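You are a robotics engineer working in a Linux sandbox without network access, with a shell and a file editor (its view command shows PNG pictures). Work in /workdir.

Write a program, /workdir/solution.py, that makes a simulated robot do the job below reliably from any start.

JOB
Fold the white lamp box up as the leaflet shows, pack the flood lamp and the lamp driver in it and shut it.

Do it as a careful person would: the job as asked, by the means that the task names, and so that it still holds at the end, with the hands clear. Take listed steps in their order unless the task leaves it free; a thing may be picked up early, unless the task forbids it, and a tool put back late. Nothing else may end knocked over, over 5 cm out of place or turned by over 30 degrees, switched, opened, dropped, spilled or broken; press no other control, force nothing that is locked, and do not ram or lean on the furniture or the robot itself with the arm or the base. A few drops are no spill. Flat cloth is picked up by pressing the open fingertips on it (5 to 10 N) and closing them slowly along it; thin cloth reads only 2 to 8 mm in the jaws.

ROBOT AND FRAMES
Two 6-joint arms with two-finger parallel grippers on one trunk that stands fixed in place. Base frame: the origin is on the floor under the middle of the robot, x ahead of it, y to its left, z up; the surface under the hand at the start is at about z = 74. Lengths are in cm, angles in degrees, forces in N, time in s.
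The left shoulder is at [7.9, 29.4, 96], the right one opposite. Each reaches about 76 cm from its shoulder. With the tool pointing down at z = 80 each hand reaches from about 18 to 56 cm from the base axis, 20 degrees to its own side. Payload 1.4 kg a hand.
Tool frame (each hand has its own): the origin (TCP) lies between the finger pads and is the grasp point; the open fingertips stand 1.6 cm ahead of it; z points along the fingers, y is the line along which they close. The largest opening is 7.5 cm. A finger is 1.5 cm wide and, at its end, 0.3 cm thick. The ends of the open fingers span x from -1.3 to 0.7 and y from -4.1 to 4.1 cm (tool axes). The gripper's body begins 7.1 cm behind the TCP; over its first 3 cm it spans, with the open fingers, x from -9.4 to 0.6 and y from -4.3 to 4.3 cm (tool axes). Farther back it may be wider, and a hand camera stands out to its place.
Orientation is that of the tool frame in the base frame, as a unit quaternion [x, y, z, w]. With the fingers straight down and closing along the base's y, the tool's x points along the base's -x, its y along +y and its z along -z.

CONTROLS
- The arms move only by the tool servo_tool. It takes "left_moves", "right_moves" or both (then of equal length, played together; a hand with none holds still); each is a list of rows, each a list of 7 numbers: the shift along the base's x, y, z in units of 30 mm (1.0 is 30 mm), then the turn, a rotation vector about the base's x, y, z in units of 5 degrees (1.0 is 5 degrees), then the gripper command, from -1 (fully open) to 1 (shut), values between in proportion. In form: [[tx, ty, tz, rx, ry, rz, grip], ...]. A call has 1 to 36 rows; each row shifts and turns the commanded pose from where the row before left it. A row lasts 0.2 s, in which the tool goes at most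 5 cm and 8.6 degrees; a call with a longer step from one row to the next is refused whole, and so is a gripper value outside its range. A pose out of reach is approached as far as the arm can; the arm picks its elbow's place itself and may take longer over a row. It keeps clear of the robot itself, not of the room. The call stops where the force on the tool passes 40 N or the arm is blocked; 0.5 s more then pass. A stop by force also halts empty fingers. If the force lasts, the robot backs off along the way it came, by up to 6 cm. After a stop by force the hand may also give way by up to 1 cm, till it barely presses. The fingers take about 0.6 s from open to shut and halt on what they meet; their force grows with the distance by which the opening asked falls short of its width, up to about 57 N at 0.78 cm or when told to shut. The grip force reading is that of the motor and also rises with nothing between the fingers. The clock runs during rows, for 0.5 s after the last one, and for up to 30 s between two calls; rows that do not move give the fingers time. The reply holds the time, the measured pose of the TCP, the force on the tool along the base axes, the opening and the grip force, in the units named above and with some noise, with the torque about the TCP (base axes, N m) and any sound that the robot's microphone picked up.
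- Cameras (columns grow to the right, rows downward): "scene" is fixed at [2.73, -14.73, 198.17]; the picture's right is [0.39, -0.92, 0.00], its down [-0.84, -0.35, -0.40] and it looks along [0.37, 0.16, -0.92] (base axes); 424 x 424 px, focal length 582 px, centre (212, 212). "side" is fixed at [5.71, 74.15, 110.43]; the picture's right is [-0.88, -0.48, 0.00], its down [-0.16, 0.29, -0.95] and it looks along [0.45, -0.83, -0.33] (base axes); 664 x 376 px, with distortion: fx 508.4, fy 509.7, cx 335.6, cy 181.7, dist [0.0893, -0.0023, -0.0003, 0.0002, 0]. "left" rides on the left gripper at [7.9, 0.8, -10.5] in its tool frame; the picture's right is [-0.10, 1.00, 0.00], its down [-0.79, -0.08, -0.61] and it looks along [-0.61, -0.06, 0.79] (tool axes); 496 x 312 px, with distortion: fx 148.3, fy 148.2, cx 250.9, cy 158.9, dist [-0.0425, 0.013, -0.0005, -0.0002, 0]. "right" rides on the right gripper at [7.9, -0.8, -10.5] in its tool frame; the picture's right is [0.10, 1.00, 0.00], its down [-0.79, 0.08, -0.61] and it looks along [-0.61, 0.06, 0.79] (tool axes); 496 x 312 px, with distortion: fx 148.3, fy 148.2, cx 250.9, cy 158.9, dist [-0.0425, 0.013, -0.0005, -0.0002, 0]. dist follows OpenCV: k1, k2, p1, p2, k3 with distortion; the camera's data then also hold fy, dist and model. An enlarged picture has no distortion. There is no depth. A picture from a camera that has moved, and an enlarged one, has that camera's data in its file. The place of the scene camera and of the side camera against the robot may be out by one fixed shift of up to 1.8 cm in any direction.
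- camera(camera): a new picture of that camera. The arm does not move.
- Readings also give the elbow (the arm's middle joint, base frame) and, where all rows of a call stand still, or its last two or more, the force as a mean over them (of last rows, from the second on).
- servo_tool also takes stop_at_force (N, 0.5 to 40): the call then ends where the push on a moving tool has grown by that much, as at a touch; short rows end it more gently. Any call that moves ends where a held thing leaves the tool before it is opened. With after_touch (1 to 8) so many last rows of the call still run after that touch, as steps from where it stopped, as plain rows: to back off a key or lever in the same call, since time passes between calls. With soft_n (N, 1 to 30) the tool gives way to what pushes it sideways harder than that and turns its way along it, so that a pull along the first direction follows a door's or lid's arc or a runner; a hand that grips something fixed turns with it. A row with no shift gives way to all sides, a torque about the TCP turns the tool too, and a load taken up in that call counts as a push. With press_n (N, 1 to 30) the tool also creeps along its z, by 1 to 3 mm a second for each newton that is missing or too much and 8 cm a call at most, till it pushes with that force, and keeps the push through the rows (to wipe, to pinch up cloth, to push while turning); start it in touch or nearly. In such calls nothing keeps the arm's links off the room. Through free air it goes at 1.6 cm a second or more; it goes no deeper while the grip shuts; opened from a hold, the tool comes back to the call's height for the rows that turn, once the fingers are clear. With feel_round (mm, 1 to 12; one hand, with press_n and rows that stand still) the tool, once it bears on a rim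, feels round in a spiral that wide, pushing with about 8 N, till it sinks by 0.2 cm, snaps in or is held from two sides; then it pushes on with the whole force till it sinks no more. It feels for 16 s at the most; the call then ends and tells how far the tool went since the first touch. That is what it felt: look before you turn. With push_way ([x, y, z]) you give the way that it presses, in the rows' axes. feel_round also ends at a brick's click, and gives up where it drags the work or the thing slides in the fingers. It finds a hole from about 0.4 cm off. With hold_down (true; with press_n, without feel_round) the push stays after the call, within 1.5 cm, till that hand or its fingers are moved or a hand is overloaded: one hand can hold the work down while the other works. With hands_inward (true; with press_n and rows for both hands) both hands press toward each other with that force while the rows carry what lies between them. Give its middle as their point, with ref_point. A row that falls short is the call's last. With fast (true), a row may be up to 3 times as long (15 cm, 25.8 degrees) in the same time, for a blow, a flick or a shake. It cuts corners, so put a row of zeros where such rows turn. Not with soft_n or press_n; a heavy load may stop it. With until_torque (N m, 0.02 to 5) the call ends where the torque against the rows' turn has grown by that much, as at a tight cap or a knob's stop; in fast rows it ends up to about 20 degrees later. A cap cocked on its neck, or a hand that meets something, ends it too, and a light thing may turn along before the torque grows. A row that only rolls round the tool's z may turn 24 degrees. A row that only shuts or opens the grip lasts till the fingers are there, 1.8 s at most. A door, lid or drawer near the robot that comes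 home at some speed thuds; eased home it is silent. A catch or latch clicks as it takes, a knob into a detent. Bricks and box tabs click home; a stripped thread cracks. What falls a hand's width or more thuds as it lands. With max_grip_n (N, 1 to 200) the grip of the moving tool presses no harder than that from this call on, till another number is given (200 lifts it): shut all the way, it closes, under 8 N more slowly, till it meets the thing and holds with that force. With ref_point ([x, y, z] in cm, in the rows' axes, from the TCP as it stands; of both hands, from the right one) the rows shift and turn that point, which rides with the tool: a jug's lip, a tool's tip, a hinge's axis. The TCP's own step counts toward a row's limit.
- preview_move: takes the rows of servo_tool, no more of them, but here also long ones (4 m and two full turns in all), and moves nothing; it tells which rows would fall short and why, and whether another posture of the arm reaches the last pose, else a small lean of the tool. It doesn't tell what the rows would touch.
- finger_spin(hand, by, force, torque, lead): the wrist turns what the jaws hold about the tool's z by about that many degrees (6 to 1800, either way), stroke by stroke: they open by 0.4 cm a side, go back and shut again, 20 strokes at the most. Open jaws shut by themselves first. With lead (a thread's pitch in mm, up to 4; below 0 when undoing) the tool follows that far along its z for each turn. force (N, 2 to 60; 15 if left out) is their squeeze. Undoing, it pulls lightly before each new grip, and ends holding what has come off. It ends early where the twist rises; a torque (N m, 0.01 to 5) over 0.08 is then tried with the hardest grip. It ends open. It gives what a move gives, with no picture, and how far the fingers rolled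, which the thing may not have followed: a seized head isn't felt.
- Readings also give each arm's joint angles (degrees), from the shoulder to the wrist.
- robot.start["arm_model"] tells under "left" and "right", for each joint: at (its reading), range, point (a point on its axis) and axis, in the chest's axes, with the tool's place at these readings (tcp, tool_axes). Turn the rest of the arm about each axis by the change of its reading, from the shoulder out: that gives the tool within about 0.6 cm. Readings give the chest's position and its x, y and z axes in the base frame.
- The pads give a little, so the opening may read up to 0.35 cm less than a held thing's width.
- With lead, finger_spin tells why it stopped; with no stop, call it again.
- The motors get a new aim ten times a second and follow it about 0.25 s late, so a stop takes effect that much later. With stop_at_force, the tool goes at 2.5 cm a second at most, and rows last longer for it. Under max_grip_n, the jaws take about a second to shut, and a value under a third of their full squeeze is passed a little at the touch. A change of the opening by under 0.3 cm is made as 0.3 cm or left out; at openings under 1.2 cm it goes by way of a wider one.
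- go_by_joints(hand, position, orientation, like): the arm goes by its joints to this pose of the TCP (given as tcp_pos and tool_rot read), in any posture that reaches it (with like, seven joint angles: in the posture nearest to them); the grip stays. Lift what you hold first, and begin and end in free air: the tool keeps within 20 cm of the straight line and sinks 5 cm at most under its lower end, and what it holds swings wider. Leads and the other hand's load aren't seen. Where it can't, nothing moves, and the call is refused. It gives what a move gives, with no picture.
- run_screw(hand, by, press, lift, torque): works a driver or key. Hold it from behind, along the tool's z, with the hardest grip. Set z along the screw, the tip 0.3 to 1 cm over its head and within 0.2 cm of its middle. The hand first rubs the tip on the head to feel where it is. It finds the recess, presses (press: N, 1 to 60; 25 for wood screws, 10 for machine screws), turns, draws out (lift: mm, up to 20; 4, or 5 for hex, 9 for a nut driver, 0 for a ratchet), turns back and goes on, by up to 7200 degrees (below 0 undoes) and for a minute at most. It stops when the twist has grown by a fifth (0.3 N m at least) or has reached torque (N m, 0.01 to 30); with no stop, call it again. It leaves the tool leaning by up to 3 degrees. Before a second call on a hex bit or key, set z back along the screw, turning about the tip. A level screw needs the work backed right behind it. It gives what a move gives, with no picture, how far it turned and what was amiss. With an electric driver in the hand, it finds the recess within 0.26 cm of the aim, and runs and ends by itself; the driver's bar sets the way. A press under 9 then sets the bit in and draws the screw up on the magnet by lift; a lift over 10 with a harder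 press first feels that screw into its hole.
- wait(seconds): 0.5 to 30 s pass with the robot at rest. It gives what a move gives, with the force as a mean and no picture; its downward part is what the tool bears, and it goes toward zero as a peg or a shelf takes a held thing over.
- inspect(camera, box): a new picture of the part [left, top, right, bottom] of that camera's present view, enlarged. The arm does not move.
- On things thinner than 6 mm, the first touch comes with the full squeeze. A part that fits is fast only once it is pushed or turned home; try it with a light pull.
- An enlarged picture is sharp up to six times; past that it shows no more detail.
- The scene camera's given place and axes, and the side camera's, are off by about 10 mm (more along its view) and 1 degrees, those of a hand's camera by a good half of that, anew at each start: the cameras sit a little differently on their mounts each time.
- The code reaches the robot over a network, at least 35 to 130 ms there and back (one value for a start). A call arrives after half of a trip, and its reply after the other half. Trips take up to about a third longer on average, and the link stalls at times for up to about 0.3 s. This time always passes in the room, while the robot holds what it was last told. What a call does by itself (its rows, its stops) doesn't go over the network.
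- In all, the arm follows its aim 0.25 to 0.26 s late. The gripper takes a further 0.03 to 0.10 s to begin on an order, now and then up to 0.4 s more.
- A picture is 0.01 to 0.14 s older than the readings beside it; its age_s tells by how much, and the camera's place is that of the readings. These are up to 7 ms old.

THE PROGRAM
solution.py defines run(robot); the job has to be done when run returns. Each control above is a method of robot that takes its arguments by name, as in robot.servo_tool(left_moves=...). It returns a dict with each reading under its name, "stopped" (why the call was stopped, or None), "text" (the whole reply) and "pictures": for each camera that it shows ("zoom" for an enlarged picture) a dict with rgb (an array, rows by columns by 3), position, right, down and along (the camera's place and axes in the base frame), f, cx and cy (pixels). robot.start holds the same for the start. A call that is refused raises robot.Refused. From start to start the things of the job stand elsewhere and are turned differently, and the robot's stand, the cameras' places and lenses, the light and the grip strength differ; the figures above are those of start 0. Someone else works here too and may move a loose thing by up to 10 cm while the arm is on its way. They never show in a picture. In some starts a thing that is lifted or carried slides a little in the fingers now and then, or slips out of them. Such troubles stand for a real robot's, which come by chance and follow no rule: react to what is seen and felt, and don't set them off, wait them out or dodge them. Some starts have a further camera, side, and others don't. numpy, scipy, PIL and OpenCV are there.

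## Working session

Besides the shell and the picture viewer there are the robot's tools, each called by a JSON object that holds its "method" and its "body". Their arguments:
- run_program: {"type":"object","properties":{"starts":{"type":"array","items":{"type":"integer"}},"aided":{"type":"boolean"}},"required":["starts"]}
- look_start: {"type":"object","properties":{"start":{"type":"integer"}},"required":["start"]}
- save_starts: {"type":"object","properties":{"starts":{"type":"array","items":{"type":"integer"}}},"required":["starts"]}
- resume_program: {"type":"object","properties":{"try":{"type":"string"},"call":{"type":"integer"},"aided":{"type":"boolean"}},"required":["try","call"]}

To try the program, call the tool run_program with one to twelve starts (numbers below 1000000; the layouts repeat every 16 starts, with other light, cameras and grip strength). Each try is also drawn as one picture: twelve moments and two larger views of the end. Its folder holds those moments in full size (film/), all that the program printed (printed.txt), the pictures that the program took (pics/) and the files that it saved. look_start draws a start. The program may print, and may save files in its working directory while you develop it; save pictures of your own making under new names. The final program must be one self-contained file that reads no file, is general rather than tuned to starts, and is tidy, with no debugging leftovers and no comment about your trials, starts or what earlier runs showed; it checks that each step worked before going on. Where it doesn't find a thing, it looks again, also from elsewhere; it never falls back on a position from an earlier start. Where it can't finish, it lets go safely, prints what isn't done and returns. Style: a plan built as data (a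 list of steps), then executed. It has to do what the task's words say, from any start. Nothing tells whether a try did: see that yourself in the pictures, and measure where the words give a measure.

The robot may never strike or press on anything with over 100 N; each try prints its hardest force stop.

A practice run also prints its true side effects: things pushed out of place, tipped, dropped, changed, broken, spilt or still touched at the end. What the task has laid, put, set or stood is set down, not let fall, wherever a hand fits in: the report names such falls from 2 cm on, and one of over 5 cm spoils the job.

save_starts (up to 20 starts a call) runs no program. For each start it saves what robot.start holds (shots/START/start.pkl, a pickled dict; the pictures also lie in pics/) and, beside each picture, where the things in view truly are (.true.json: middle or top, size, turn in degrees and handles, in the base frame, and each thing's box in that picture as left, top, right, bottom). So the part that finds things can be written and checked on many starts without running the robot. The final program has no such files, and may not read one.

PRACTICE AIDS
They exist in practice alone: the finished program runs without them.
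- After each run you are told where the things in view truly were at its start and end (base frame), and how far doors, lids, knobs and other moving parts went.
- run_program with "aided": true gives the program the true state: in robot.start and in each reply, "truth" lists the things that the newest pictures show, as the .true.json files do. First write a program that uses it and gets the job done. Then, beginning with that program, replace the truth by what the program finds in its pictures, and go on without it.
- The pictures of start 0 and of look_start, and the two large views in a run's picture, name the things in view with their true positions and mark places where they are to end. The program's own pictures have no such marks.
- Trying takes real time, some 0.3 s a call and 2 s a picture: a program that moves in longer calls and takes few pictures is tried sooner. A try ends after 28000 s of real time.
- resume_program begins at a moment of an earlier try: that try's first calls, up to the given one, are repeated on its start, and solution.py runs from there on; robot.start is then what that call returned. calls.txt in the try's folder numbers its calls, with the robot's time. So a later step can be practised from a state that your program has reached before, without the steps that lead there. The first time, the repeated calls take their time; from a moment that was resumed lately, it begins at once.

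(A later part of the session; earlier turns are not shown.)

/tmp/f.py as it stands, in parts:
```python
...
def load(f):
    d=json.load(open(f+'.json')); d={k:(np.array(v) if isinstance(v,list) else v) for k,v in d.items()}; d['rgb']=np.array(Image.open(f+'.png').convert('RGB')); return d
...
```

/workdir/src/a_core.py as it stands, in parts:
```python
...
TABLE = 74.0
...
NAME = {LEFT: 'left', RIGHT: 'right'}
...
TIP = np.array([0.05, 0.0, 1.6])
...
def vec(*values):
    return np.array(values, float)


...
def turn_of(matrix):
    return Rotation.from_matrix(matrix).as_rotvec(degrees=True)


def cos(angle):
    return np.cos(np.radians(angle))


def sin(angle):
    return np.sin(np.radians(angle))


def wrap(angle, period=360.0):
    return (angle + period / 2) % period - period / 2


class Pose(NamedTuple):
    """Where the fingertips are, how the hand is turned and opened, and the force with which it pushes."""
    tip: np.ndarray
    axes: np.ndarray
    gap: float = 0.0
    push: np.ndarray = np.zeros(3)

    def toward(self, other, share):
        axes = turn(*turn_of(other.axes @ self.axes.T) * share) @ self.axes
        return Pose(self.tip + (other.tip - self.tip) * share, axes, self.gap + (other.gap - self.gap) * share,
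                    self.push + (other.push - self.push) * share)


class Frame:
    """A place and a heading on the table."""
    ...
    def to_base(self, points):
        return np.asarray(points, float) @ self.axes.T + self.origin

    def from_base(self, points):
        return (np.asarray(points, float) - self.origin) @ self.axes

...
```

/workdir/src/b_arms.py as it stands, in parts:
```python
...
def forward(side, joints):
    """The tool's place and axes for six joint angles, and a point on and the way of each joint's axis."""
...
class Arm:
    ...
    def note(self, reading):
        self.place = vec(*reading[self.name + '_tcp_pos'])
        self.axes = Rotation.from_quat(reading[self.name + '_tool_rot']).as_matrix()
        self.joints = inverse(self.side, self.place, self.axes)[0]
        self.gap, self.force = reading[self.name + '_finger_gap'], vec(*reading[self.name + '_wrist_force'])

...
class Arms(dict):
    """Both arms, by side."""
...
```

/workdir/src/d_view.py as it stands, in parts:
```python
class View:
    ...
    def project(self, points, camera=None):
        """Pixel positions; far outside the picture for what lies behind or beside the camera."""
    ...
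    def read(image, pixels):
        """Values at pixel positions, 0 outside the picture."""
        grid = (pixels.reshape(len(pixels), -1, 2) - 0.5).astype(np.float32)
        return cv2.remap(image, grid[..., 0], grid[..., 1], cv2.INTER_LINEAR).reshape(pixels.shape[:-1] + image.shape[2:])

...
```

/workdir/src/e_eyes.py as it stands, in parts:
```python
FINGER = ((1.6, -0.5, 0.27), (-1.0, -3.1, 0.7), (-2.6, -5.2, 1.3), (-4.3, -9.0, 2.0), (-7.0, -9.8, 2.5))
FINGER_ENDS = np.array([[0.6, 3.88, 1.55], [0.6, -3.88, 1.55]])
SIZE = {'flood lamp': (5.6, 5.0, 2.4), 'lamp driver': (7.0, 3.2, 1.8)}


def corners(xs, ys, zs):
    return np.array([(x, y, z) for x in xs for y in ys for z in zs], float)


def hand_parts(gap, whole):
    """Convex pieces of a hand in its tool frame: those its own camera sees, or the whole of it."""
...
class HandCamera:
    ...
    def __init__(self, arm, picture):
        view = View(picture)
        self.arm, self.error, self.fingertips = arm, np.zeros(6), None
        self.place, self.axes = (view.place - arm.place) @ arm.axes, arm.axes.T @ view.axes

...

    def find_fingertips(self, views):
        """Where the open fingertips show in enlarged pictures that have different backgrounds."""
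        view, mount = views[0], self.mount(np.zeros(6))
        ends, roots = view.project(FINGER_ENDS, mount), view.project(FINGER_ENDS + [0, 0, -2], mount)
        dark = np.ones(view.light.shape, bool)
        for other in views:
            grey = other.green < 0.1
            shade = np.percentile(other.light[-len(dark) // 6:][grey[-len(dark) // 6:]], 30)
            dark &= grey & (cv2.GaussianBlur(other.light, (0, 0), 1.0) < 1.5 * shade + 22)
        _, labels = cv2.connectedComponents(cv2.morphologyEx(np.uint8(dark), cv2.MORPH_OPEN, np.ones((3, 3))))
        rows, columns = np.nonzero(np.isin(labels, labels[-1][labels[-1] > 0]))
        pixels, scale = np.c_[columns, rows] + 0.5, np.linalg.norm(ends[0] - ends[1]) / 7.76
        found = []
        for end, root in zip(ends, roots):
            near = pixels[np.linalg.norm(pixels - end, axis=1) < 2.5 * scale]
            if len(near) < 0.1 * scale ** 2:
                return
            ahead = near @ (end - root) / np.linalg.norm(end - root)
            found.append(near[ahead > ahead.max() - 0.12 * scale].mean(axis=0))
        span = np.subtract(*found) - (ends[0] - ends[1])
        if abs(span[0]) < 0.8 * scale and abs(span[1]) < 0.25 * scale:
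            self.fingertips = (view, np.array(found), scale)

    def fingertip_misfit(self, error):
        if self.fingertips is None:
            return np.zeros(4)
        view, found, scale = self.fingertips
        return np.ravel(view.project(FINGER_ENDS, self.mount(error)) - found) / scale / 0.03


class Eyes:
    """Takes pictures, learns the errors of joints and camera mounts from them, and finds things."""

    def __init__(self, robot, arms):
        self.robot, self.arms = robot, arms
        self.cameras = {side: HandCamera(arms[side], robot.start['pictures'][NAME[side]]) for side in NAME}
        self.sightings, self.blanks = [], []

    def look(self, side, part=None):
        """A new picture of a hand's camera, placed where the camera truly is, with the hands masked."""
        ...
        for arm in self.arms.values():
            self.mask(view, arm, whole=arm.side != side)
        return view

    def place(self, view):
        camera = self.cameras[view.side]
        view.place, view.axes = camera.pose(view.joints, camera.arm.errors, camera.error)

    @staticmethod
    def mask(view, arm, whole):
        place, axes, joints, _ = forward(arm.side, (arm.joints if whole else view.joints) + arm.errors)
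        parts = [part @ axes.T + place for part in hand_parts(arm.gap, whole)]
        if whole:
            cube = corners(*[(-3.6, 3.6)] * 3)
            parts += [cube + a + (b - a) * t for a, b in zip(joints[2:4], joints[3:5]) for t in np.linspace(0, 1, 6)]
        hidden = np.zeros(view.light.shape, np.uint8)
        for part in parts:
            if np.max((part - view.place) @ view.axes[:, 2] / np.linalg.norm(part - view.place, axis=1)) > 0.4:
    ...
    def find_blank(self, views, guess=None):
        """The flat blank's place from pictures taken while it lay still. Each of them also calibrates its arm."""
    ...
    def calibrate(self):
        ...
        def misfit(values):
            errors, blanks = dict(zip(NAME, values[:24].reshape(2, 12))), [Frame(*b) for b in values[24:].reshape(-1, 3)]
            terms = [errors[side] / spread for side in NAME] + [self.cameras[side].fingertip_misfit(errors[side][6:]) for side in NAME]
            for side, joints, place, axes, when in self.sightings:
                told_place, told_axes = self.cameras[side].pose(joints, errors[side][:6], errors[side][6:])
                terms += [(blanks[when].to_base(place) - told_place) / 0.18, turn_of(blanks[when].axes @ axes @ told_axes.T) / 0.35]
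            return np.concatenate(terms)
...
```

```bash
cd /workdir && cat dev/e10.py dev/pnp.py; cat runs/015_start6/printed.txt | head -20; cat runs/015_start6/calls.txt | head -12
```

```text
import pickle
def run(robot):
    a = Arms(robot); F = Frame(35, -6, 0); LOG = []; rng = np.random.default_rng(1)
    def go(tag, L, R, pic=False, **k):
        old = dict(a.aim); ok = a.move({s: [F.pose(s, *w)] for s, w in ((1, L), (-1, R)) if w}, **k)
        e = dict(tag=tag, old=old, aim=dict(a.aim), ok=ok, r={k: v for k, v in a.reading.items() if k != 'pictures'})
        if not ok: print(tag, L, R, [l for l in a.reading['text'].split('\n') if not l.startswith(('left', 'right', 'chest', 'clock'))])
        if pic:
            for c in ('left', 'right') + (('scene',) if pic > 1 else ()):
                r = robot.camera(camera=c); e[c] = r['pictures'][c]; e[c + '_r'] = {k: v for k, v in r.items() if k != 'pictures'}
        LOG.append(e); pickle.dump(LOG, open('log.pkl', 'wb'))
    for i, w in enumerate([(0, 16, 18, 0, 0, 0), (-4, 14, 8, 0, 0, 0), (-2, 18, 3, 0, 0, 0), (0, 12, 10, -90, 0, 35), (-6, 10, 3, -90, 7, 35), (4, 14, 9, -45, 0, 20), (6, 14, 10, 0, -25, 0), (0, 12, 4, 0, -25, 10),
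                           (6, 16, 12, 20, -10, 55), (10, 14, 4, 20, -10, 55), (8, 20, 10, 55, -7, 0), (4, 22, 3, 55, -7, 0), (-4, 18, 15, 0, 0, 20)]):
        go('free', w, w, pic=1 + (i % 4 == 0))
    for i in range(14):
        w = (rng.uniform(-5, 8), rng.uniform(14, 24), rng.uniform(4, 14), rng.uniform(-40, 30), rng.uniform(-15, 10), rng.uniform(0, 25)); go('free', w, w)
    for o in ((0, 0, 0),):
        L = lambda dx, dy, z: (-3 + dx, 25 + dy, z) + o
        go('free', L(0, 0, 4), L(0, 0, 4))
        for d in ((0, 0, 1), (0, 0, -1), (0, 0, -2), (0, 0, -3), (2, 0, -3), (4, 0, -3), (0, 0, -3), (-2, 0, -3), (-4, 0, -3), (0, 0, -3), (0, 2, -3), (0, 4, -3), (0, 0, -3), (0, -2, -3), (0, -4, -3), (0, 0, -3), (0, 0, -2), (0, 0, -1), (0, 0, 0), (0, 0, 1), (0, 0, 3)):
            go('press', L(*d), L(*d), step=2, pic=d in ((4, 0, -3), (-4, 0, -3), (0, 4, -3), (0, -4, -3), (0, 0, 1)))
import pickle,sys
for p in ('a_core','c_model'): exec(open(f'/workdir/src/{p}.py').read())
sys.path.insert(0,'/workdir/dev'); from top import project
from scipy.ndimage import map_coordinates
np.set_printoptions(precision=2, suppress=True, linewidth=200)
def outline(step=0.35):
    P=[];N=[]; polys={k:np.array(v[3],np.float32) for k,v in PANELS.items()}
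    for k,Q in polys.items():
        sg=np.sign(cv2.contourArea(Q,True))
        for a,b in zip(Q,np.roll(Q,-1,0)):
            L=np.linalg.norm(b-a)
            if L<.3: continue
            n=sg*np.array([b[1]-a[1],a[0]-b[0]])/L
            for t in (np.arange(int(L/step+.5))+.5)/int(L/step+.5):
                p=a+(b-a)*t
                if all(cv2.pointPolygonTest(O,tuple(map(float,p+n*.6)),True)<-.4 for O in polys.values()): P.append(p);N.append(n)
    return np.c_[P,np.full(len(P),.1)],np.c_[N,np.zeros(len(P))]
OP,ON=outline()
def moved(pic,d):
    R=turn(*d[3:]); return {**pic,'position':pic['position']+d[:3],**{k:R@pic[k] for k in ('right','down','along')}}
def fit(pic,F,d=None):
    im=pic['rgb'].astype(float); H,W=im.shape[:2]; red=im[...,0]; green=(im[...,1]-red)/(im[...,1]+red+6)
    P=F.to_base(OP); N=ON@F.axes.T; d=np.zeros(6) if d is None else d
    for w in (22,16,10,6,3,3):
        c=moved(pic,d); uv=project(c,P); T=project(c,P+np.cross([0,0,1],N)*.05)-uv; n=np.c_[T[:,1],-T[:,0]]; n/=np.linalg.norm(n,axis=1)[:,None]; n*=np.sign(((project(c,P+N*.05)-uv)*n).sum(1))[:,None]
        v=P-c['position']; ok=(v@c['along']>.45*np.linalg.norm(v,axis=1))&(uv>4).all(1)&(uv<[W-5,H-5]).all(1)
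        s=np.arange(-w-3,w+3.1,.5); S=uv[:,None]+n[:,None]*s[:,None]; r=map_coordinates(red,[S[...,1]-.5,S[...,0]-.5],order=1,mode='nearest'); g=map_coordinates(green,[S[...,1]-.5,S[...,0]-.5],order=1,mode='nearest')
        sc=(r[:,4:-8]-r[:,8:-4])*(g[:,12:]>.12)*(g[:,:-12]<.06)*(r[:,:-12]>60); k=np.argmax(sc*(1-.5*abs(s[6:-6])/w),1); i=np.arange(len(k)); ok&=sc[i,k]>25
        gr=np.stack([np.maximum(r[i,k+6+j-1]-r[i,k+6+j+1],0) for j in range(-4,5)],1)**2; off=s[6:-6][k]+(gr*np.arange(-4,5)).sum(1)/(gr.sum(1)+1e-9)*.5
        tg=uv+n*off[:,None]
        res=least_squares(lambda d:np.r_[((project(moved(pic,d),P[ok])-tg[ok])*n[ok]).sum(1),d*[.3,.3,.3,.1,.1,.1]],d,loss='cauchy',f_scale=max(.4,w/8)); d=res.x
    return d,ok.sum(),np.median(abs(res.fun)),tg[ok],project(moved(pic,d),P)
if __name__=='__main__':
    F=Frame(36.3,-8.8,12); OUT=[]
    for st in (6,22):
        L=pickle.load(open(f'/workdir/runs/015_start{st}/log.pkl','rb'))
        for h in ('left','right'):
            for e in L:
                if h not in e: continue
                pic=e[h]; d,n,res,_,_=fit(pic,F); r=e['r']; R=Rotation.from_quat(r[h+'_tool_rot']).as_matrix(); tip=np.array(r[h+'_tcp_pos'])+R@TIP
                dt=d[:3]+(turn(*d[3:])-np.eye(3))@(tip-pic['position'])
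                OUT.append((st,h,e['tag'],r,d,dt,n,res,{k:v for k,v in pic.items() if k!='rgb'}))
                if st==6 or h=='left': print(st,h[0],e['tag'][0],np.round(np.delete(r[h+'_joint angles'],2)).astype(int),'tip',dt,'rot',d[3:].round(1),'tool',(d[3:]@R).round(1),n,round(res,2))
    pickle.dump(OUT,open('/tmp/pnp.pkl','wb'))
press (-3, 25, -1, 0, 0, 0) (-3, 25, -1, 0, 0, 0) ['stops so far: 1, the hardest at 40 N', 'stopped in row 1 (left hand): the force on the tool passed its limit at 40 N (the readings are from after the stop); the commanded pose is now the measured one']
1 2.2 s servo_tool
2 2.2 s camera
3 2.3 s camera
4 2.4 s camera
5 3.6 s servo_tool
6 3.6 s camera
7 3.7 s camera
8 4.7 s servo_tool
9 5.0 s camera
10 5.0 s camera
11 8.0 s servo_tool
12 8.1 s camera
```

View /workdir/pics/all_top.png

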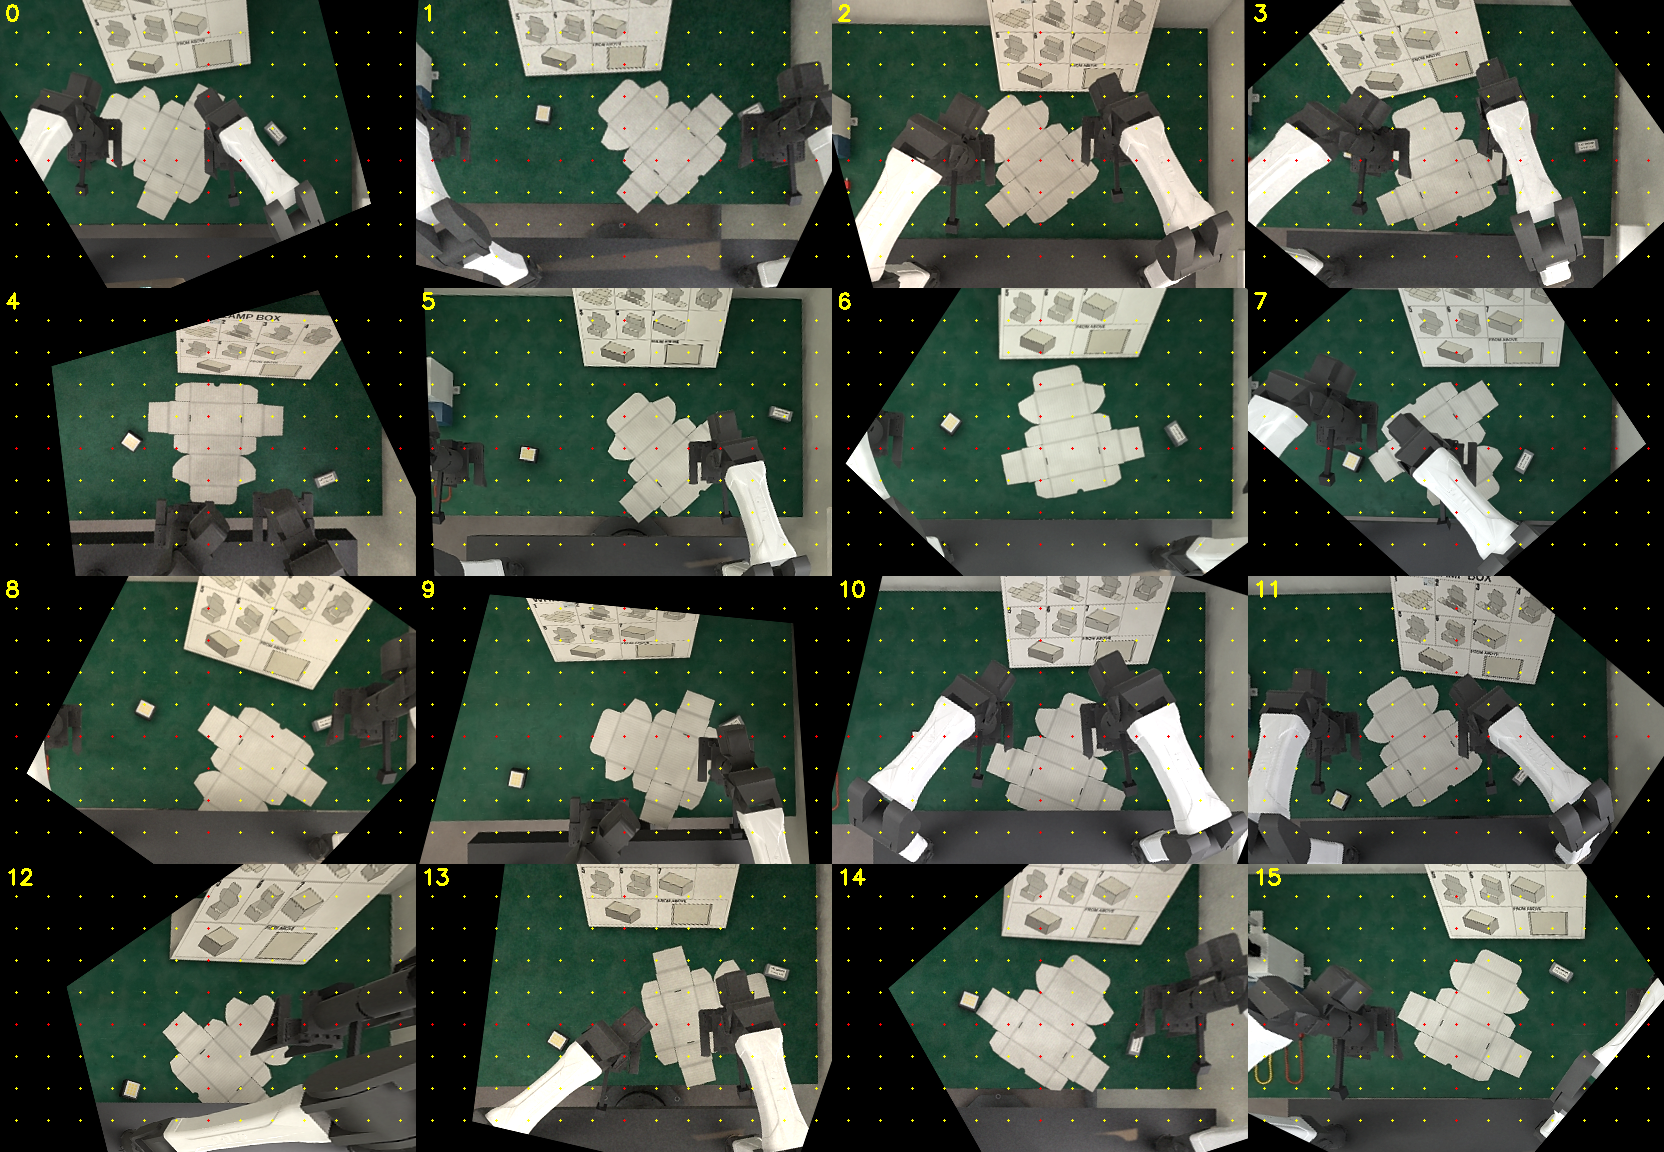

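```bash
cd /workdir && cat dev/top.py dev/mont.py; python -c "
import pickle,numpy as np
for s in range(16):
    r=pickle.load(open(f'shots/{s}/start.pkl','rb')); print(s,np.round(r['left_tcp_pos']),np.round(r['left_tool_rot'],1),np.round(r['right_tcp_pos']),np.round(r['right_tool_rot'],1),list(r['pictures']))
"
```

```text
import json,pickle,numpy as np,cv2
from PIL import Image
def project(p,P):
    d=np.asarray(P,float)-p['position']
    z=d@p['along']; x=d@p['right']/z; y=d@p['down']/z
    if 'dist' in p and p['dist'] is not None:
        k1,k2,p1,p2,k3=p['dist']; r2=x*x+y*y; g=1+k1*r2+k2*r2*r2+k3*r2**3
        x,y=x*g+2*p1*x*y+p2*(r2+2*x*x), y*g+p1*(r2+2*y*y)+2*p2*x*y
    return np.stack([p['cx']+p['f']*x,p['cy']+p.get('fy',p['f'])*y],-1)
if __name__=='__main__':
    S=3.2
    xs=np.arange(90,0,-1/S); ys=np.arange(65,-65,-1/S)
    X,Y=np.meshgrid(xs,ys,indexing='ij'); P=np.stack([X,Y,X*0+74.1],-1)
    ims=[]
    for s in range(16):
        st=pickle.load(open(f'shots/{s}/start.pkl','rb'))
        p=st['pictures']['scene']; uv=project(p,P).astype(np.float32)
        im=cv2.remap(p['rgb'],uv[...,0],uv[...,1],cv2.INTER_LINEAR)
        im=np.clip(im*1.4,0,255).astype(np.uint8)
        for x in range(10,90,10):
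            for y in range(-60,61,10):
                cv2.circle(im,(int((65-y)*S),int((90-x)*S)),1,(255,255,0) if y and x!=40 else (255,0,0),-1)
        cv2.putText(im,str(s),(5,20),0,0.7,(255,255,0),2)
        ims.append(im)
    Image.fromarray(np.vstack([np.hstack(ims[i*4:i*4+4]) for i in range(4)])).save('pics/all_top.png')
import sys
from PIL import Image, ImageDraw
import numpy as np
def mont(files, out, cols=3, scale=1.0, gain=1.0):
    ims=[Image.open(f).convert('RGB') for f in files]
    ims=[i.resize((int(i.width*scale),int(i.height*scale)),Image.LANCZOS) for i in ims]
    w=max(i.width for i in ims); h=max(i.height for i in ims)
    M=Image.new('RGB',(w*cols,h*((len(ims)+cols-1)//cols)))
    for k,i in enumerate(ims):
        if gain!=1: i=Image.fromarray((255*(np.asarray(i)/255.)**(1/gain)).astype(np.uint8))
        ImageDraw.Draw(i).text((3,3),files[k].split('/')[-1][:-4],fill=(255,255,0))
        M.paste(i,(k%cols*w,k//cols*h))
    M.save(out)
if __name__=='__main__':
    mont(sys.argv[4:],'/workdir/pics/m.png',int(sys.argv[1]),float(sys.argv[2]),float(sys.argv[3]))
0 [34. 21. 95.] [0. 1. 0. 0.] [ 31. -11.  95.] [-0.  1.  0. -0.] ['scene', 'right', 'left', 'side']
1 [36. 47. 95.] [-0.  1.  0.  0.] [ 34. -25. 101.] [-0.  1.  0. -0.] ['scene', 'right', 'left', 'side']
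2 [ 30.  15. 102.] [0. 1. 0. 0.] [ 36. -16.  95.] [-0.  1.  0. -0.] ['scene', 'right', 'left', 'side']
3 [31. 12. 95.] [ 0.  1. -0. -0.] [ 35. -17.  95.] [-0.  1.  0. -0.] ['scene', 'right', 'left', 'side']
4 [27.  4. 99.] [ 0.  1. -0.  0.] [ 29. -16. 101.] [-0.  1.  0. -0.] ['scene', 'right', 'left', 'side']
5 [30. 39. 95.] [-0.  1.  0. -0.] [ 31. -24.  95.] [-0.  1.  0. -0.] ['scene', 'right', 'left', 'side']
6 [29. 42. 98.] [-0.  1.  0. -0.] [ 23. -50.  95.] [ 0.  1. -0. -0.] ['scene', 'right', 'left', 'side']
7 [35. 19. 95.] [0. 1. 0. 0.] [27. -4. 95.] [-0.  1. -0.  0.] ['scene', 'right', 'left', 'side']
8 [30. 38. 95.] [-0.  1.  0. -0.] [ 32. -28. 103.] [-0.  1. -0. -0.] ['scene', 'right', 'left', 'side']
9 [ 27.   5. 100.] [0. 1. 0. 0.] [ 38. -24.  95.] [-0.  1.  0.  0.] ['scene', 'right', 'left', 'side']
10 [32. 10. 95.] [ 0.  1. -0. -0.] [ 29. -16. 102.] [-0.  1.  0. -0.] ['scene', 'right', 'left', 'side']
11 [32. 28. 95.] [ 0.  1. -0.  0.] [32. -8. 95.] [-0.  1.  0.  0.] ['scene', 'right', 'left', 'side']
12 [27.  3. 95.] [ 0.  1. -0.  0.] [ 33. -21.  95.] [-0.  1.  0. -0.] ['scene', 'right', 'left', 'side']
13 [27.  1. 95.] [ 0.  1. -0.  0.] [ 31. -24.  98.] [-0.  1.  0.  0.] ['scene', 'right', 'left', 'side']
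14 [27. 45. 97.] [-0.  1.  0. -0.] [ 34. -20.  95.] [-0.  1.  0. -0.] ['scene', 'right', 'left', 'side']
15 [ 26.   8. 100.] [ 0.  1. -0.  0.] [ 32. -53.  95.] [ 0.  1. -0.  0.] ['scene', 'right', 'left', 'side']
```

```bash
cd /workdir && cat > /tmp/c1.py <<'EOF'
import pickle,time,itertools
for p in ('a_core','b_arms','c_model','d_view','e_eyes'): exec(open(f'/workdir/src/{p}.py').read())
np.set_printoptions(precision=2, suppress=True, linewidth=200)
class Stub:
    def camera(s,camera): return {'pictures':{camera:s.e[camera]}}
for st in (6,22):
    L=[e for e in pickle.load(open(f'/workdir/runs/015_start{st}/log.pkl','rb')) if 'left' in e]
    def setup():
        r=Stub(); r.start={**L[0]['r'],'pictures':{k:L[0][k] for k in NAME.values()}}; a=Arms(r); return r,a,Eyes(r,a)
    def views(r,a,E,idx):
        V=[]
        for i in idx:
            r.e=L[i]
            for s in NAME: a[s].note(L[i]['r'])
            V+=[E.look(s) for s in NAME]
        return V
    r,a,E=setup(); t=time.time(); b=E.find_blank(views(r,a,E,range(len(L)))); print(st,len(L),len(E.sightings),b.x,b.y,b.yaw,time.time()-t); ALL=list(E.sightings)
    full={s:(a[s].errors.copy(),E.cameras[s].error.copy()) for s in NAME}
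    for s in NAME: print(*full[s])
    for idx in ([0],[0,1],[0,5,7],[0,3,6,8],[0,4,7,9,11],[0,2,4,5,7,9,11]):
        r,a,E=setup(); b2=E.find_blank(views(r,a,E,idx)); D=[];A=[]
        for s,j,*_ in ALL:
            p,R=forward(s,j+a[s].errors)[:2]; p0,R0=forward(s,j+full[s][0])[:2]
            D.append(b2.from_base(p+R@TIP)-b.from_base(p0+R0@TIP)); A.append(turn_of(R@R0.T))
        print(idx,len(E.sightings),vec(b2.x,b2.y,b2.yaw),'tip rms',np.sqrt(np.mean(np.square(D),0)),'max',np.abs(D).max(0),'rot',np.abs(A).max(0))
EOF
python /tmp/c1.py
```

```text
6 19 21 35.61340249440023 -8.989739253349233 11.581237613558056 11.82468318939209
[ 1.01  0.51 -0.33  1.3   1.27 -2.86] [-0.26  0.01  0.64  0.01 -0.33  0.04]
[ 0.71 -0.32  0.76  0.61  1.97  1.01] [-0.75  0.28  0.37  0.75  0.31 -0.03]
[0] 2 [35.47 -9.24 12.01] tip rms [0.38 0.07 0.44] max [0.58 0.13 0.69] rot [0.71 0.38 0.59]
[0, 1] 4 [35.3  -9.19 11.81] tip rms [0.47 0.12 0.38] max [0.66 0.21 0.55] rot [0.66 0.24 0.3 ]
[0, 5, 7] 5 [35.55 -9.16 12.27] tip rms [0.18 0.25 0.16] max [0.37 0.49 0.27] rot [0.87 0.56 0.94]
[0, 3, 6, 8] 8 [35.83 -9.03 11.75] tip rms [0.06 0.13 0.05] max [0.12 0.17 0.17] rot [0.6  0.13 0.17]
[0, 4, 7, 9, 11] 5 [35.43 -9.05 12.  ] tip rms [0.22 0.18 0.49] max [0.42 0.32 0.72] rot [0.39 0.72 0.48]
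[0, 2, 4, 5, 7, 9, 11] 9 [35.51 -8.98 11.83] tip rms [0.08 0.24 0.24] max [0.12 0.41 0.39] rot [0.35 0.4  0.39]
22 19 31 35.64384841331004 -8.799614587782898 11.623107072738016 6.4126081466674805
[ 0.76  0.53 -0.11  1.22  1.11 -3.86] [ 0.07 -0.    0.27  0.04  0.32  0.06]
[ 0.96 -0.08  0.5   0.75  1.75  0.6 ] [ 0.2   0.59  0.67  0.41  0.18 -0.09]
[0] 2 [36.13 -9.23 13.17] tip rms [0.45 0.34 0.49] max [0.88 0.64 0.92] rot [0.83 1.75 1.65]
[0, 1] 4 [35.94 -9.17 12.82] tip rms [0.27 0.26 0.36] max [0.58 0.52 0.7 ] rot [0.71 1.5  1.26]
[0, 5, 7] 6 [35.8  -8.77 12.04] tip rms [0.18 0.06 0.16] max [0.26 0.16 0.26] rot [0.48 0.48 0.59]
[0, 3, 6, 8] 8 [35.89 -8.99 11.67] tip rms [0.05 0.1  0.08] max [0.08 0.16 0.26] rot [0.62 0.15 0.23]
[0, 4, 7, 9, 11] 9 [35.56 -8.85 11.57] tip rms [0.06 0.03 0.1 ] max [0.13 0.06 0.21] rot [0.42 0.36 0.25]
[0, 2, 4, 5, 7, 9, 11] 13 [35.64 -8.81 11.66] tip rms [0.02 0.04 0.11] max [0.04 0.06 0.2 ] rot [0.18 0.21 0.14]
```

```bash
cd /workdir && ls runs/015_start6/pics | head -8; python dev/mont.py 3 1 1.2 shots/6/pics/000_left.png shots/5/pics/000_right.png shots/3/pics/000_left.png shots/12/pics/000_right.png shots/8/pics/000_left.png shots/10/pics/000_right.png
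```

```text
000_left.json
000_left.png
000_right.json
000_right.png
000_scene.json
000_scene.png
000_side.json
000_side.png
```

View /workdir/pics/m.png

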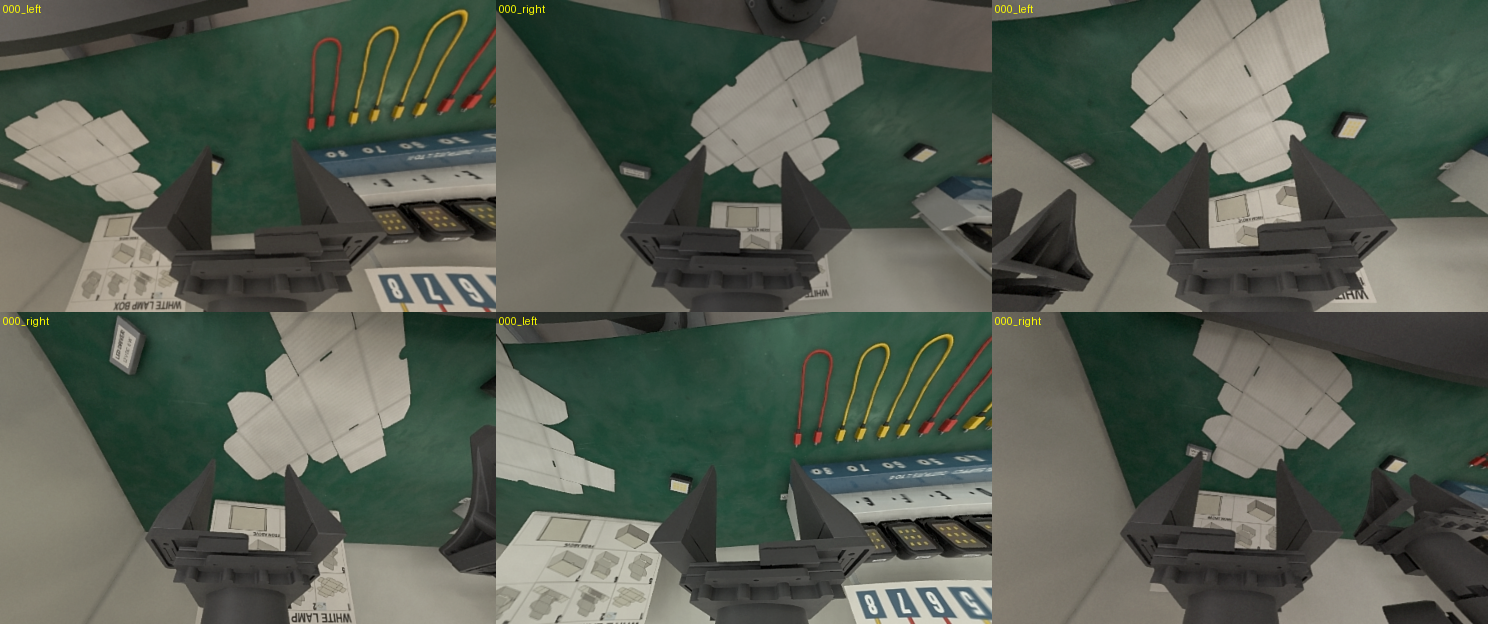

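```bash
cd /workdir && python - <<'EOF'
import re
s=open('src/e_eyes.py').read()
a=s.index("    def find_fingertips"); b=s.index("class Eyes:")
s=s[:a].rstrip()+"\n\n\n"+s[b:]
s=s.replace("FINGER_ENDS = np.array([[0.6, 3.88, 1.55], [0.6, -3.88, 1.55]])\nSIZE = {'flood lamp': (5.6, 5.0, 2.4), 'lamp driver': (7.0, 3.2, 1.8)}\n","")
s=s.replace("self.arm, self.error, self.fingertips = arm, np.zeros(6), None","self.arm, self.error = arm, np.zeros(6)")
s=s.replace(" + [self.cameras[side].fingertip_misfit(errors[side][6:]) for side in NAME]","")
s=s.replace('''def corners(xs, ys, zs):
    return np.array([(x, y, z) for x in xs for y in ys for z in zs], float)


''','')
open('src/e_eyes.py','w').write(s)
s=open('src/a_core.py').read()
s=s.replace('''class Pose(NamedTuple):''','''def corners(xs, ys, zs):
    return np.array([(x, y, z) for x in xs for y in ys for z in zs], float)


class Pose(NamedTuple):''')
open('src/a_core.py','w').write(s)
s=open('src/d_view.py').read()
s=s.replace('''    @staticmethod
    def read(image''','''    def on_level(self, pixel, z):
        """The point at height z that shows at this pixel."""
        flat = (np.asarray(pixel) - self.centre) / self.focal
        flat = cv2.undistortPoints(flat.reshape(1, 1, 2), np.eye(3), self.lens).ravel()
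        ray = self.axes @ np.r_[flat, 1]
        return self.place + ray * (z - self.place[2]) / min(ray[2], -1e-3)

    @staticmethod
    def read(image''')
open('src/d_view.py','w').write(s)
EOF
cat > src/d_witems.py <<'EOF'
LAMP, DRIVER = 'flood lamp', 'lamp driver'
SIZE = {LAMP: vec(5.6, 5.0, 2.4), DRIVER: vec(7.0, 3.2, 1.8)}
COMPASS = np.array([(cos(a), sin(a)) for a in range(0, 360, 15)])


def item_corners(name, frame):
    return frame.to_base(corners((-0.5, 0.5), (-0.5, 0.5), (0, 1)) * SIZE[name])


def find_items(view):
    """The lamp and the driver, as far as a picture shows them lying free: for each its misfit in cm and its frame."""
    white = np.percentile(view.light, 97)
    solid = (view.green < 0.11) & (view.light < 0.8 * white) | (view.clear == 0)
    grain = np.ones((1 + 2 * int(view.focal[0] / 400),) * 2, np.uint8)
    solid = cv2.morphologyEx(np.uint8(solid), cv2.MORPH_OPEN, grain)
    found = {}
    for contour in cv2.findContours(solid, cv2.RETR_LIST, cv2.CHAIN_APPROX_SIMPLE)[0]:
        pixels = contour[:, 0] + 0.5
        reach = (pixels @ COMPASS.T).max(axis=0) + 0.4
        middle = view.on_level((pixels.min(axis=0) + pixels.max(axis=0)) / 2, TABLE + 1)
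        scale = view.focal[0] / ((middle - view.place) @ view.axes[:, 2])
        widest = (reach[:12] + reach[12:]).max() / scale
        if not (3.5 < widest < 14 and 10 < middle[0] < 72 and abs(middle[1]) < 62) or view.read(view.clear, pixels).min() < 0.7:
            continue
        fits = []
        for name in SIZE:
            def misfit(values):
                return ((view.project(item_corners(name, Frame(*values))) @ COMPASS.T).max(axis=0) - reach) / scale
            for yaw in (0, 60, 120):
                result = least_squares(misfit, [*middle[:2], yaw], x_scale=[1, 1, 15], max_nfev=12)
                fits.append((float(np.sqrt(np.mean(result.fun ** 2))), name, Frame(*result.x)))
        for name in SIZE:
            error, _, frame = min((fit for fit in fits if fit[1] == name), key=lambda fit: fit[0])
            top = view.read(view.rgb, view.project(frame.to_base(corners(*[np.linspace(-0.2, 0.2, 5)] * 2, (1,)) * SIZE[name]))).mean(axis=0)
            body = np.percentile(view.read(view.light, pixels + 0.15 * (pixels.mean(axis=0) - pixels)), 40)
            found.setdefault(name, []).append((error, frame, top / white, body / white))
    return found
EOF
cat > /tmp/i1.py <<'EOF'
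import pickle,time,json
for p in ('a_core','b_arms','c_model','d_view','d_witems','e_eyes'): exec(open(f'/workdir/src/{p}.py').read())
np.set_printoptions(precision=2, suppress=True, linewidth=200)
class Stub:
    def camera(s,camera): return s.start
for st in range(16):
    r=Stub(); r.start=pickle.load(open(f'/workdir/shots/{st}/start.pkl','rb')); a=Arms(r); E=Eyes(r,a); T={}
    for c in r.start['pictures']:
        for t in json.load(open(f'/workdir/shots/{st}/pics/000_{c}.true.json'))['things']: T[t['name']]=t
    V=[E.look(s) for s in NAME]; b=E.find_blank(V)
    for v in V:
        F=find_items(v)
        for n,L in F.items():
            for e,f,top,body in L:
                d=vec(f.x,f.y)-T[n]['centre'][:2]; ok=np.linalg.norm(d)<5
                if ok or e<.5: print(st,v.side,n[:5],'OK ' if ok else '-- ',round(e,2),d if ok else vec(f.x,f.y),round(wrap(f.yaw-T[n]['yaw'],180)),top,round(body,2))
EOF
python /tmp/i1.py
```

```text
0 1 flood --  0.41 [ 48.69 -23.25] -55 [0.73 0.74 0.67] 0.33
0 1 flood OK  0.99 [0.47 0.51] -86 [0.93 0.89 0.69] 0.99
0 1 flood OK  0.55 [-0.11  0.19] -1 [1.09 1.01 0.75] 0.47
0 1 lamp  OK  0.95 [ 0.28 -0.9 ] -75 [0.47 0.53 0.46] 0.77
0 1 lamp  OK  0.15 [-0.61  0.41] 0 [0.9  0.88 0.81] 0.33
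0 -1 flood OK  1.21 [0.56 1.99] -73 [0.74 0.78 0.68] 1.06
0 -1 flood OK  0.54 [-0.22  0.6 ] -77 [1.17 1.12 0.91] 0.13
1 1 lamp  OK  1.42 [1.8  1.18] 7 [0.34 0.35 0.32] 0.28
1 -1 flood OK  1.2 [2.57 1.41] 50 [0.57 0.63 0.53] 0.84
1 -1 flood OK  0.6 [1.86 0.26] 45 [0.95 0.92 0.75] 0.33
2 1 flood OK  0.98 [1.42 1.11] 89 [0.91 0.86 0.67] 1.0
2 1 flood OK  0.58 [0.89 0.68] 89 [1.09 1.   0.76] 0.6
2 1 lamp  OK  1.21 [ 0.15 -0.01] -38 [0.62 0.61 0.55] 0.78
2 1 lamp  OK  0.18 [-0.48  0.53] -8 [0.79 0.76 0.69] 0.47
2 -1 flood OK  1.51 [1.54 2.16] 89 [0.62 0.71 0.59] 0.87
2 -1 flood OK  0.59 [0.77 0.63] 89 [1.1  1.09 0.84] 0.18
3 1 flood OK  1.15 [1.22 1.01] 15 [0.91 0.86 0.68] 0.97
3 1 flood OK  0.55 [0.47 0.44] 7 [1.05 0.95 0.7 ] 0.19
3 1 lamp  OK  1.67 [ 2.4  -0.64] 25 [0.55 0.54 0.48] 0.74
3 -1 flood OK  1.38 [0.99 1.89] 66 [0.58 0.63 0.53] 0.93
3 -1 flood OK  0.54 [0.14 0.36] 72 [1.04 0.97 0.76] 0.2
3 -1 lamp  OK  1.93 [2.24 0.32] 30 [0.57 0.56 0.5 ] 0.74
3 -1 lamp  OK  0.1 [1.38 0.53] 2 [0.69 0.66 0.6 ] 0.31
4 1 flood OK  1.01 [-0.01  0.66] -1 [1.03 0.99 0.77] 0.99
4 1 flood OK  0.64 [-0.59  0.3 ] -1 [1.09 1.02 0.75] 0.33
4 1 lamp  OK  1.77 [ 2.98 -0.38] 11 [0.61 0.62 0.56] 0.76
4 1 lamp  OK  1.43 [ 1.76 -0.82] 10 [0.79 0.78 0.72] 0.84
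4 1 lamp  OK  0.24 [1.49 0.58] 5 [0.81 0.79 0.72] 0.43
4 -1 flood OK  1.15 [-0.24  1.35] -4 [0.86 0.84 0.64] 0.95
4 -1 flood OK  0.68 [-0.65  0.58] -4 [1.08 1.01 0.74] 0.39
4 -1 lamp  --  0.49 [41.7  22.78] -57 [1.1  1.02 0.74] 0.39
4 -1 lamp  OK  2.16 [ 2.68 -0.3 ] 16 [0.71 0.7  0.63] 0.71
4 -1 lamp  OK  1.0 [ 1.84 -0.27] 10 [0.89 0.86 0.78] 0.94
4 -1 lamp  OK  0.2 [1.46 0.22] 4 [0.87 0.84 0.76] 0.57
5 -1 flood --  0.45 [ 57.13 -48.37] 14 [0.67 0.66 0.6 ] 0.32
5 -1 flood OK  1.21 [0.3  3.06] -22 [0.57 0.62 0.51] 0.91
5 -1 flood OK  0.46 [-0.56  1.32] -21 [1.07 1.   0.78] 0.19
5 -1 lamp  OK  1.01 [3.79 1.09] -79 [0.44 0.48 0.41] 0.73
5 -1 lamp  OK  0.12 [2.61 1.7 ] 3 [0.81 0.78 0.71] 0.32
5 -1 lamp  --  0.48 [40.82 31.14] 15 [1.11 1.03 0.79] 0.19
6 1 lamp  OK  0.44 [-0.25  1.04] -75 [0.73 0.69 0.62] 0.3
6 -1 flood OK  1.69 [ 0.96 -2.36] 86 [0.42 0.39 0.33] 0.1
6 -1 flood --  0.44 [ 37.15 -27.48] 51 [0.9  0.83 0.73] 0.86
7 1 flood OK  0.94 [ 0.76 -1.45] 0 [1.12 1.05 0.8 ] 1.06
7 1 flood OK  0.47 [ 0.46 -1.79] -1 [1.13 1.04 0.75] 0.48
7 1 lamp  --  0.47 [ 35.89 -28.59] 2 [0.86 0.84 0.78] 0.28
7 -1 flood OK  1.05 [1.08 0.9 ] 77 [0.9  0.95 0.81] 1.08
7 -1 flood OK  0.57 [ 0.61 -0.01] 82 [1.24 1.22 1.01] 0.3
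7 -1 lamp  OK  0.97 [ 0.9  -0.49] 0 [0.9  0.9  0.86] 0.89
7 -1 lamp  OK  0.23 [0.17 0.01] 0 [0.88 0.89 0.84] 0.45
8 -1 flood OK  1.29 [2.19 0.84] -15 [0.77 0.76 0.57] 0.9
8 -1 flood OK  0.71 [1.56 0.06] -13 [1.04 0.96 0.69] 0.31
9 1 flood OK  1.15 [-0.31  0.64] 69 [1.07 1.   0.8 ] 1.06
9 1 flood OK  0.61 [-0.64 -0.05] 3 [1.21 1.1  0.83] 0.31
9 1 lamp  OK  1.2 [ 0.96 -0.2 ] 12 [0.8  0.77 0.7 ] 0.82
9 1 lamp  OK  1.57 [ 0.05 -1.16] 12 [0.73 0.71 0.65] 0.76
10 1 flood OK  1.15 [1.45 0.73] -3 [1.13 1.05 0.85] 1.11
10 1 flood OK  0.55 [0.87 0.14] -2 [1.17 1.06 0.77] 0.26
10 1 lamp  OK  1.92 [-0.79 -1.07] 45 [0.72 0.72 0.65] 0.69
10 1 lamp  OK  1.11 [-0.4 -1.1] 66 [0.59 0.62 0.55] 0.87
11 1 flood OK  0.84 [-0.68 -0.69] -88 [1.25 1.27 1.12] 1.12
11 1 flood OK  0.51 [-0.77 -0.83] -88 [1.26 1.28 1.13] 0.83
11 1 lamp  OK  1.33 [ 1.82 -0.99] -7 [0.8  0.85 0.84] 0.84
11 1 lamp  OK  0.31 [1.33 0.24] -1 [0.91 0.95 0.94] 0.4
11 -1 flood OK  3.42 [ 2.   -2.61] 89 [0.16 0.22 0.18] 0.07
11 -1 lamp  OK  2.16 [ 2.51 -0.02] -4 [0.83 0.81 0.75] 0.73
11 -1 lamp  OK  0.96 [ 1.73 -0.27] 0 [0.9  0.87 0.8 ] 0.95
11 -1 lamp  OK  0.13 [1.34 0.03] 2 [0.88 0.85 0.78] 0.54
12 1 flood OK  1.22 [-0.01 -0.09] 77 [1.04 0.98 0.78] 0.99
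12 1 flood OK  0.62 [-0.34 -0.55] 79 [1.08 1.   0.75] 0.29
12 1 lamp  OK  2.34 [ 0.89 -1.97] -25 [0.37 0.45 0.39] 0.7
12 1 lamp  OK  1.17 [ 1.01 -1.39] -19 [0.6  0.62 0.58] 0.87
12 1 lamp  OK  0.17 [0.64 0.05] -3 [0.86 0.83 0.78] 0.26
12 -1 lamp  OK  2.23 [ 1.01 -1.11] -14 [0.8  0.78 0.71] 0.68
12 -1 lamp  OK  1.13 [ 0.97 -0.6 ] -10 [0.87 0.84 0.77] 1.0
12 -1 lamp  OK  0.16 [ 0.7  -0.11] -1 [0.85 0.82 0.75] 0.55
13 1 flood OK  1.13 [-2.02 -1.89] -1 [1.08 1.01 0.82] 1.09
13 1 flood OK  0.68 [-2.51 -2.35] 5 [1.16 1.06 0.8 ] 0.32
13 -1 flood OK  1.33 [1.45 1.57] -6 [0.9  0.89 0.73] 1.03
13 -1 flood OK  0.51 [0.96 0.43] -7 [1.23 1.14 0.9 ] 0.17
14 1 lamp  OK  0.43 [0.11 0.73] -27 [0.9  0.93 0.93] 0.64
14 -1 flood OK  1.32 [0.9  1.61] -20 [0.65 0.69 0.58] 0.91
14 -1 lamp  OK  0.9 [0.1  0.13] -4 [0.9  0.87 0.82] 0.96
14 -1 lamp  OK  0.1 [-0.33  0.32] 1 [0.89 0.86 0.81] 0.55
15 1 flood OK  1.1 [ 2.05 -0.42] -9 [0.97 0.92 0.74] 0.95
15 1 flood OK  0.64 [ 1.41 -0.74] -1 [1.08 0.99 0.76] 0.36
15 1 lamp  OK  0.98 [ 1.27 -1.69] -78 [0.48 0.52 0.46] 0.72
```

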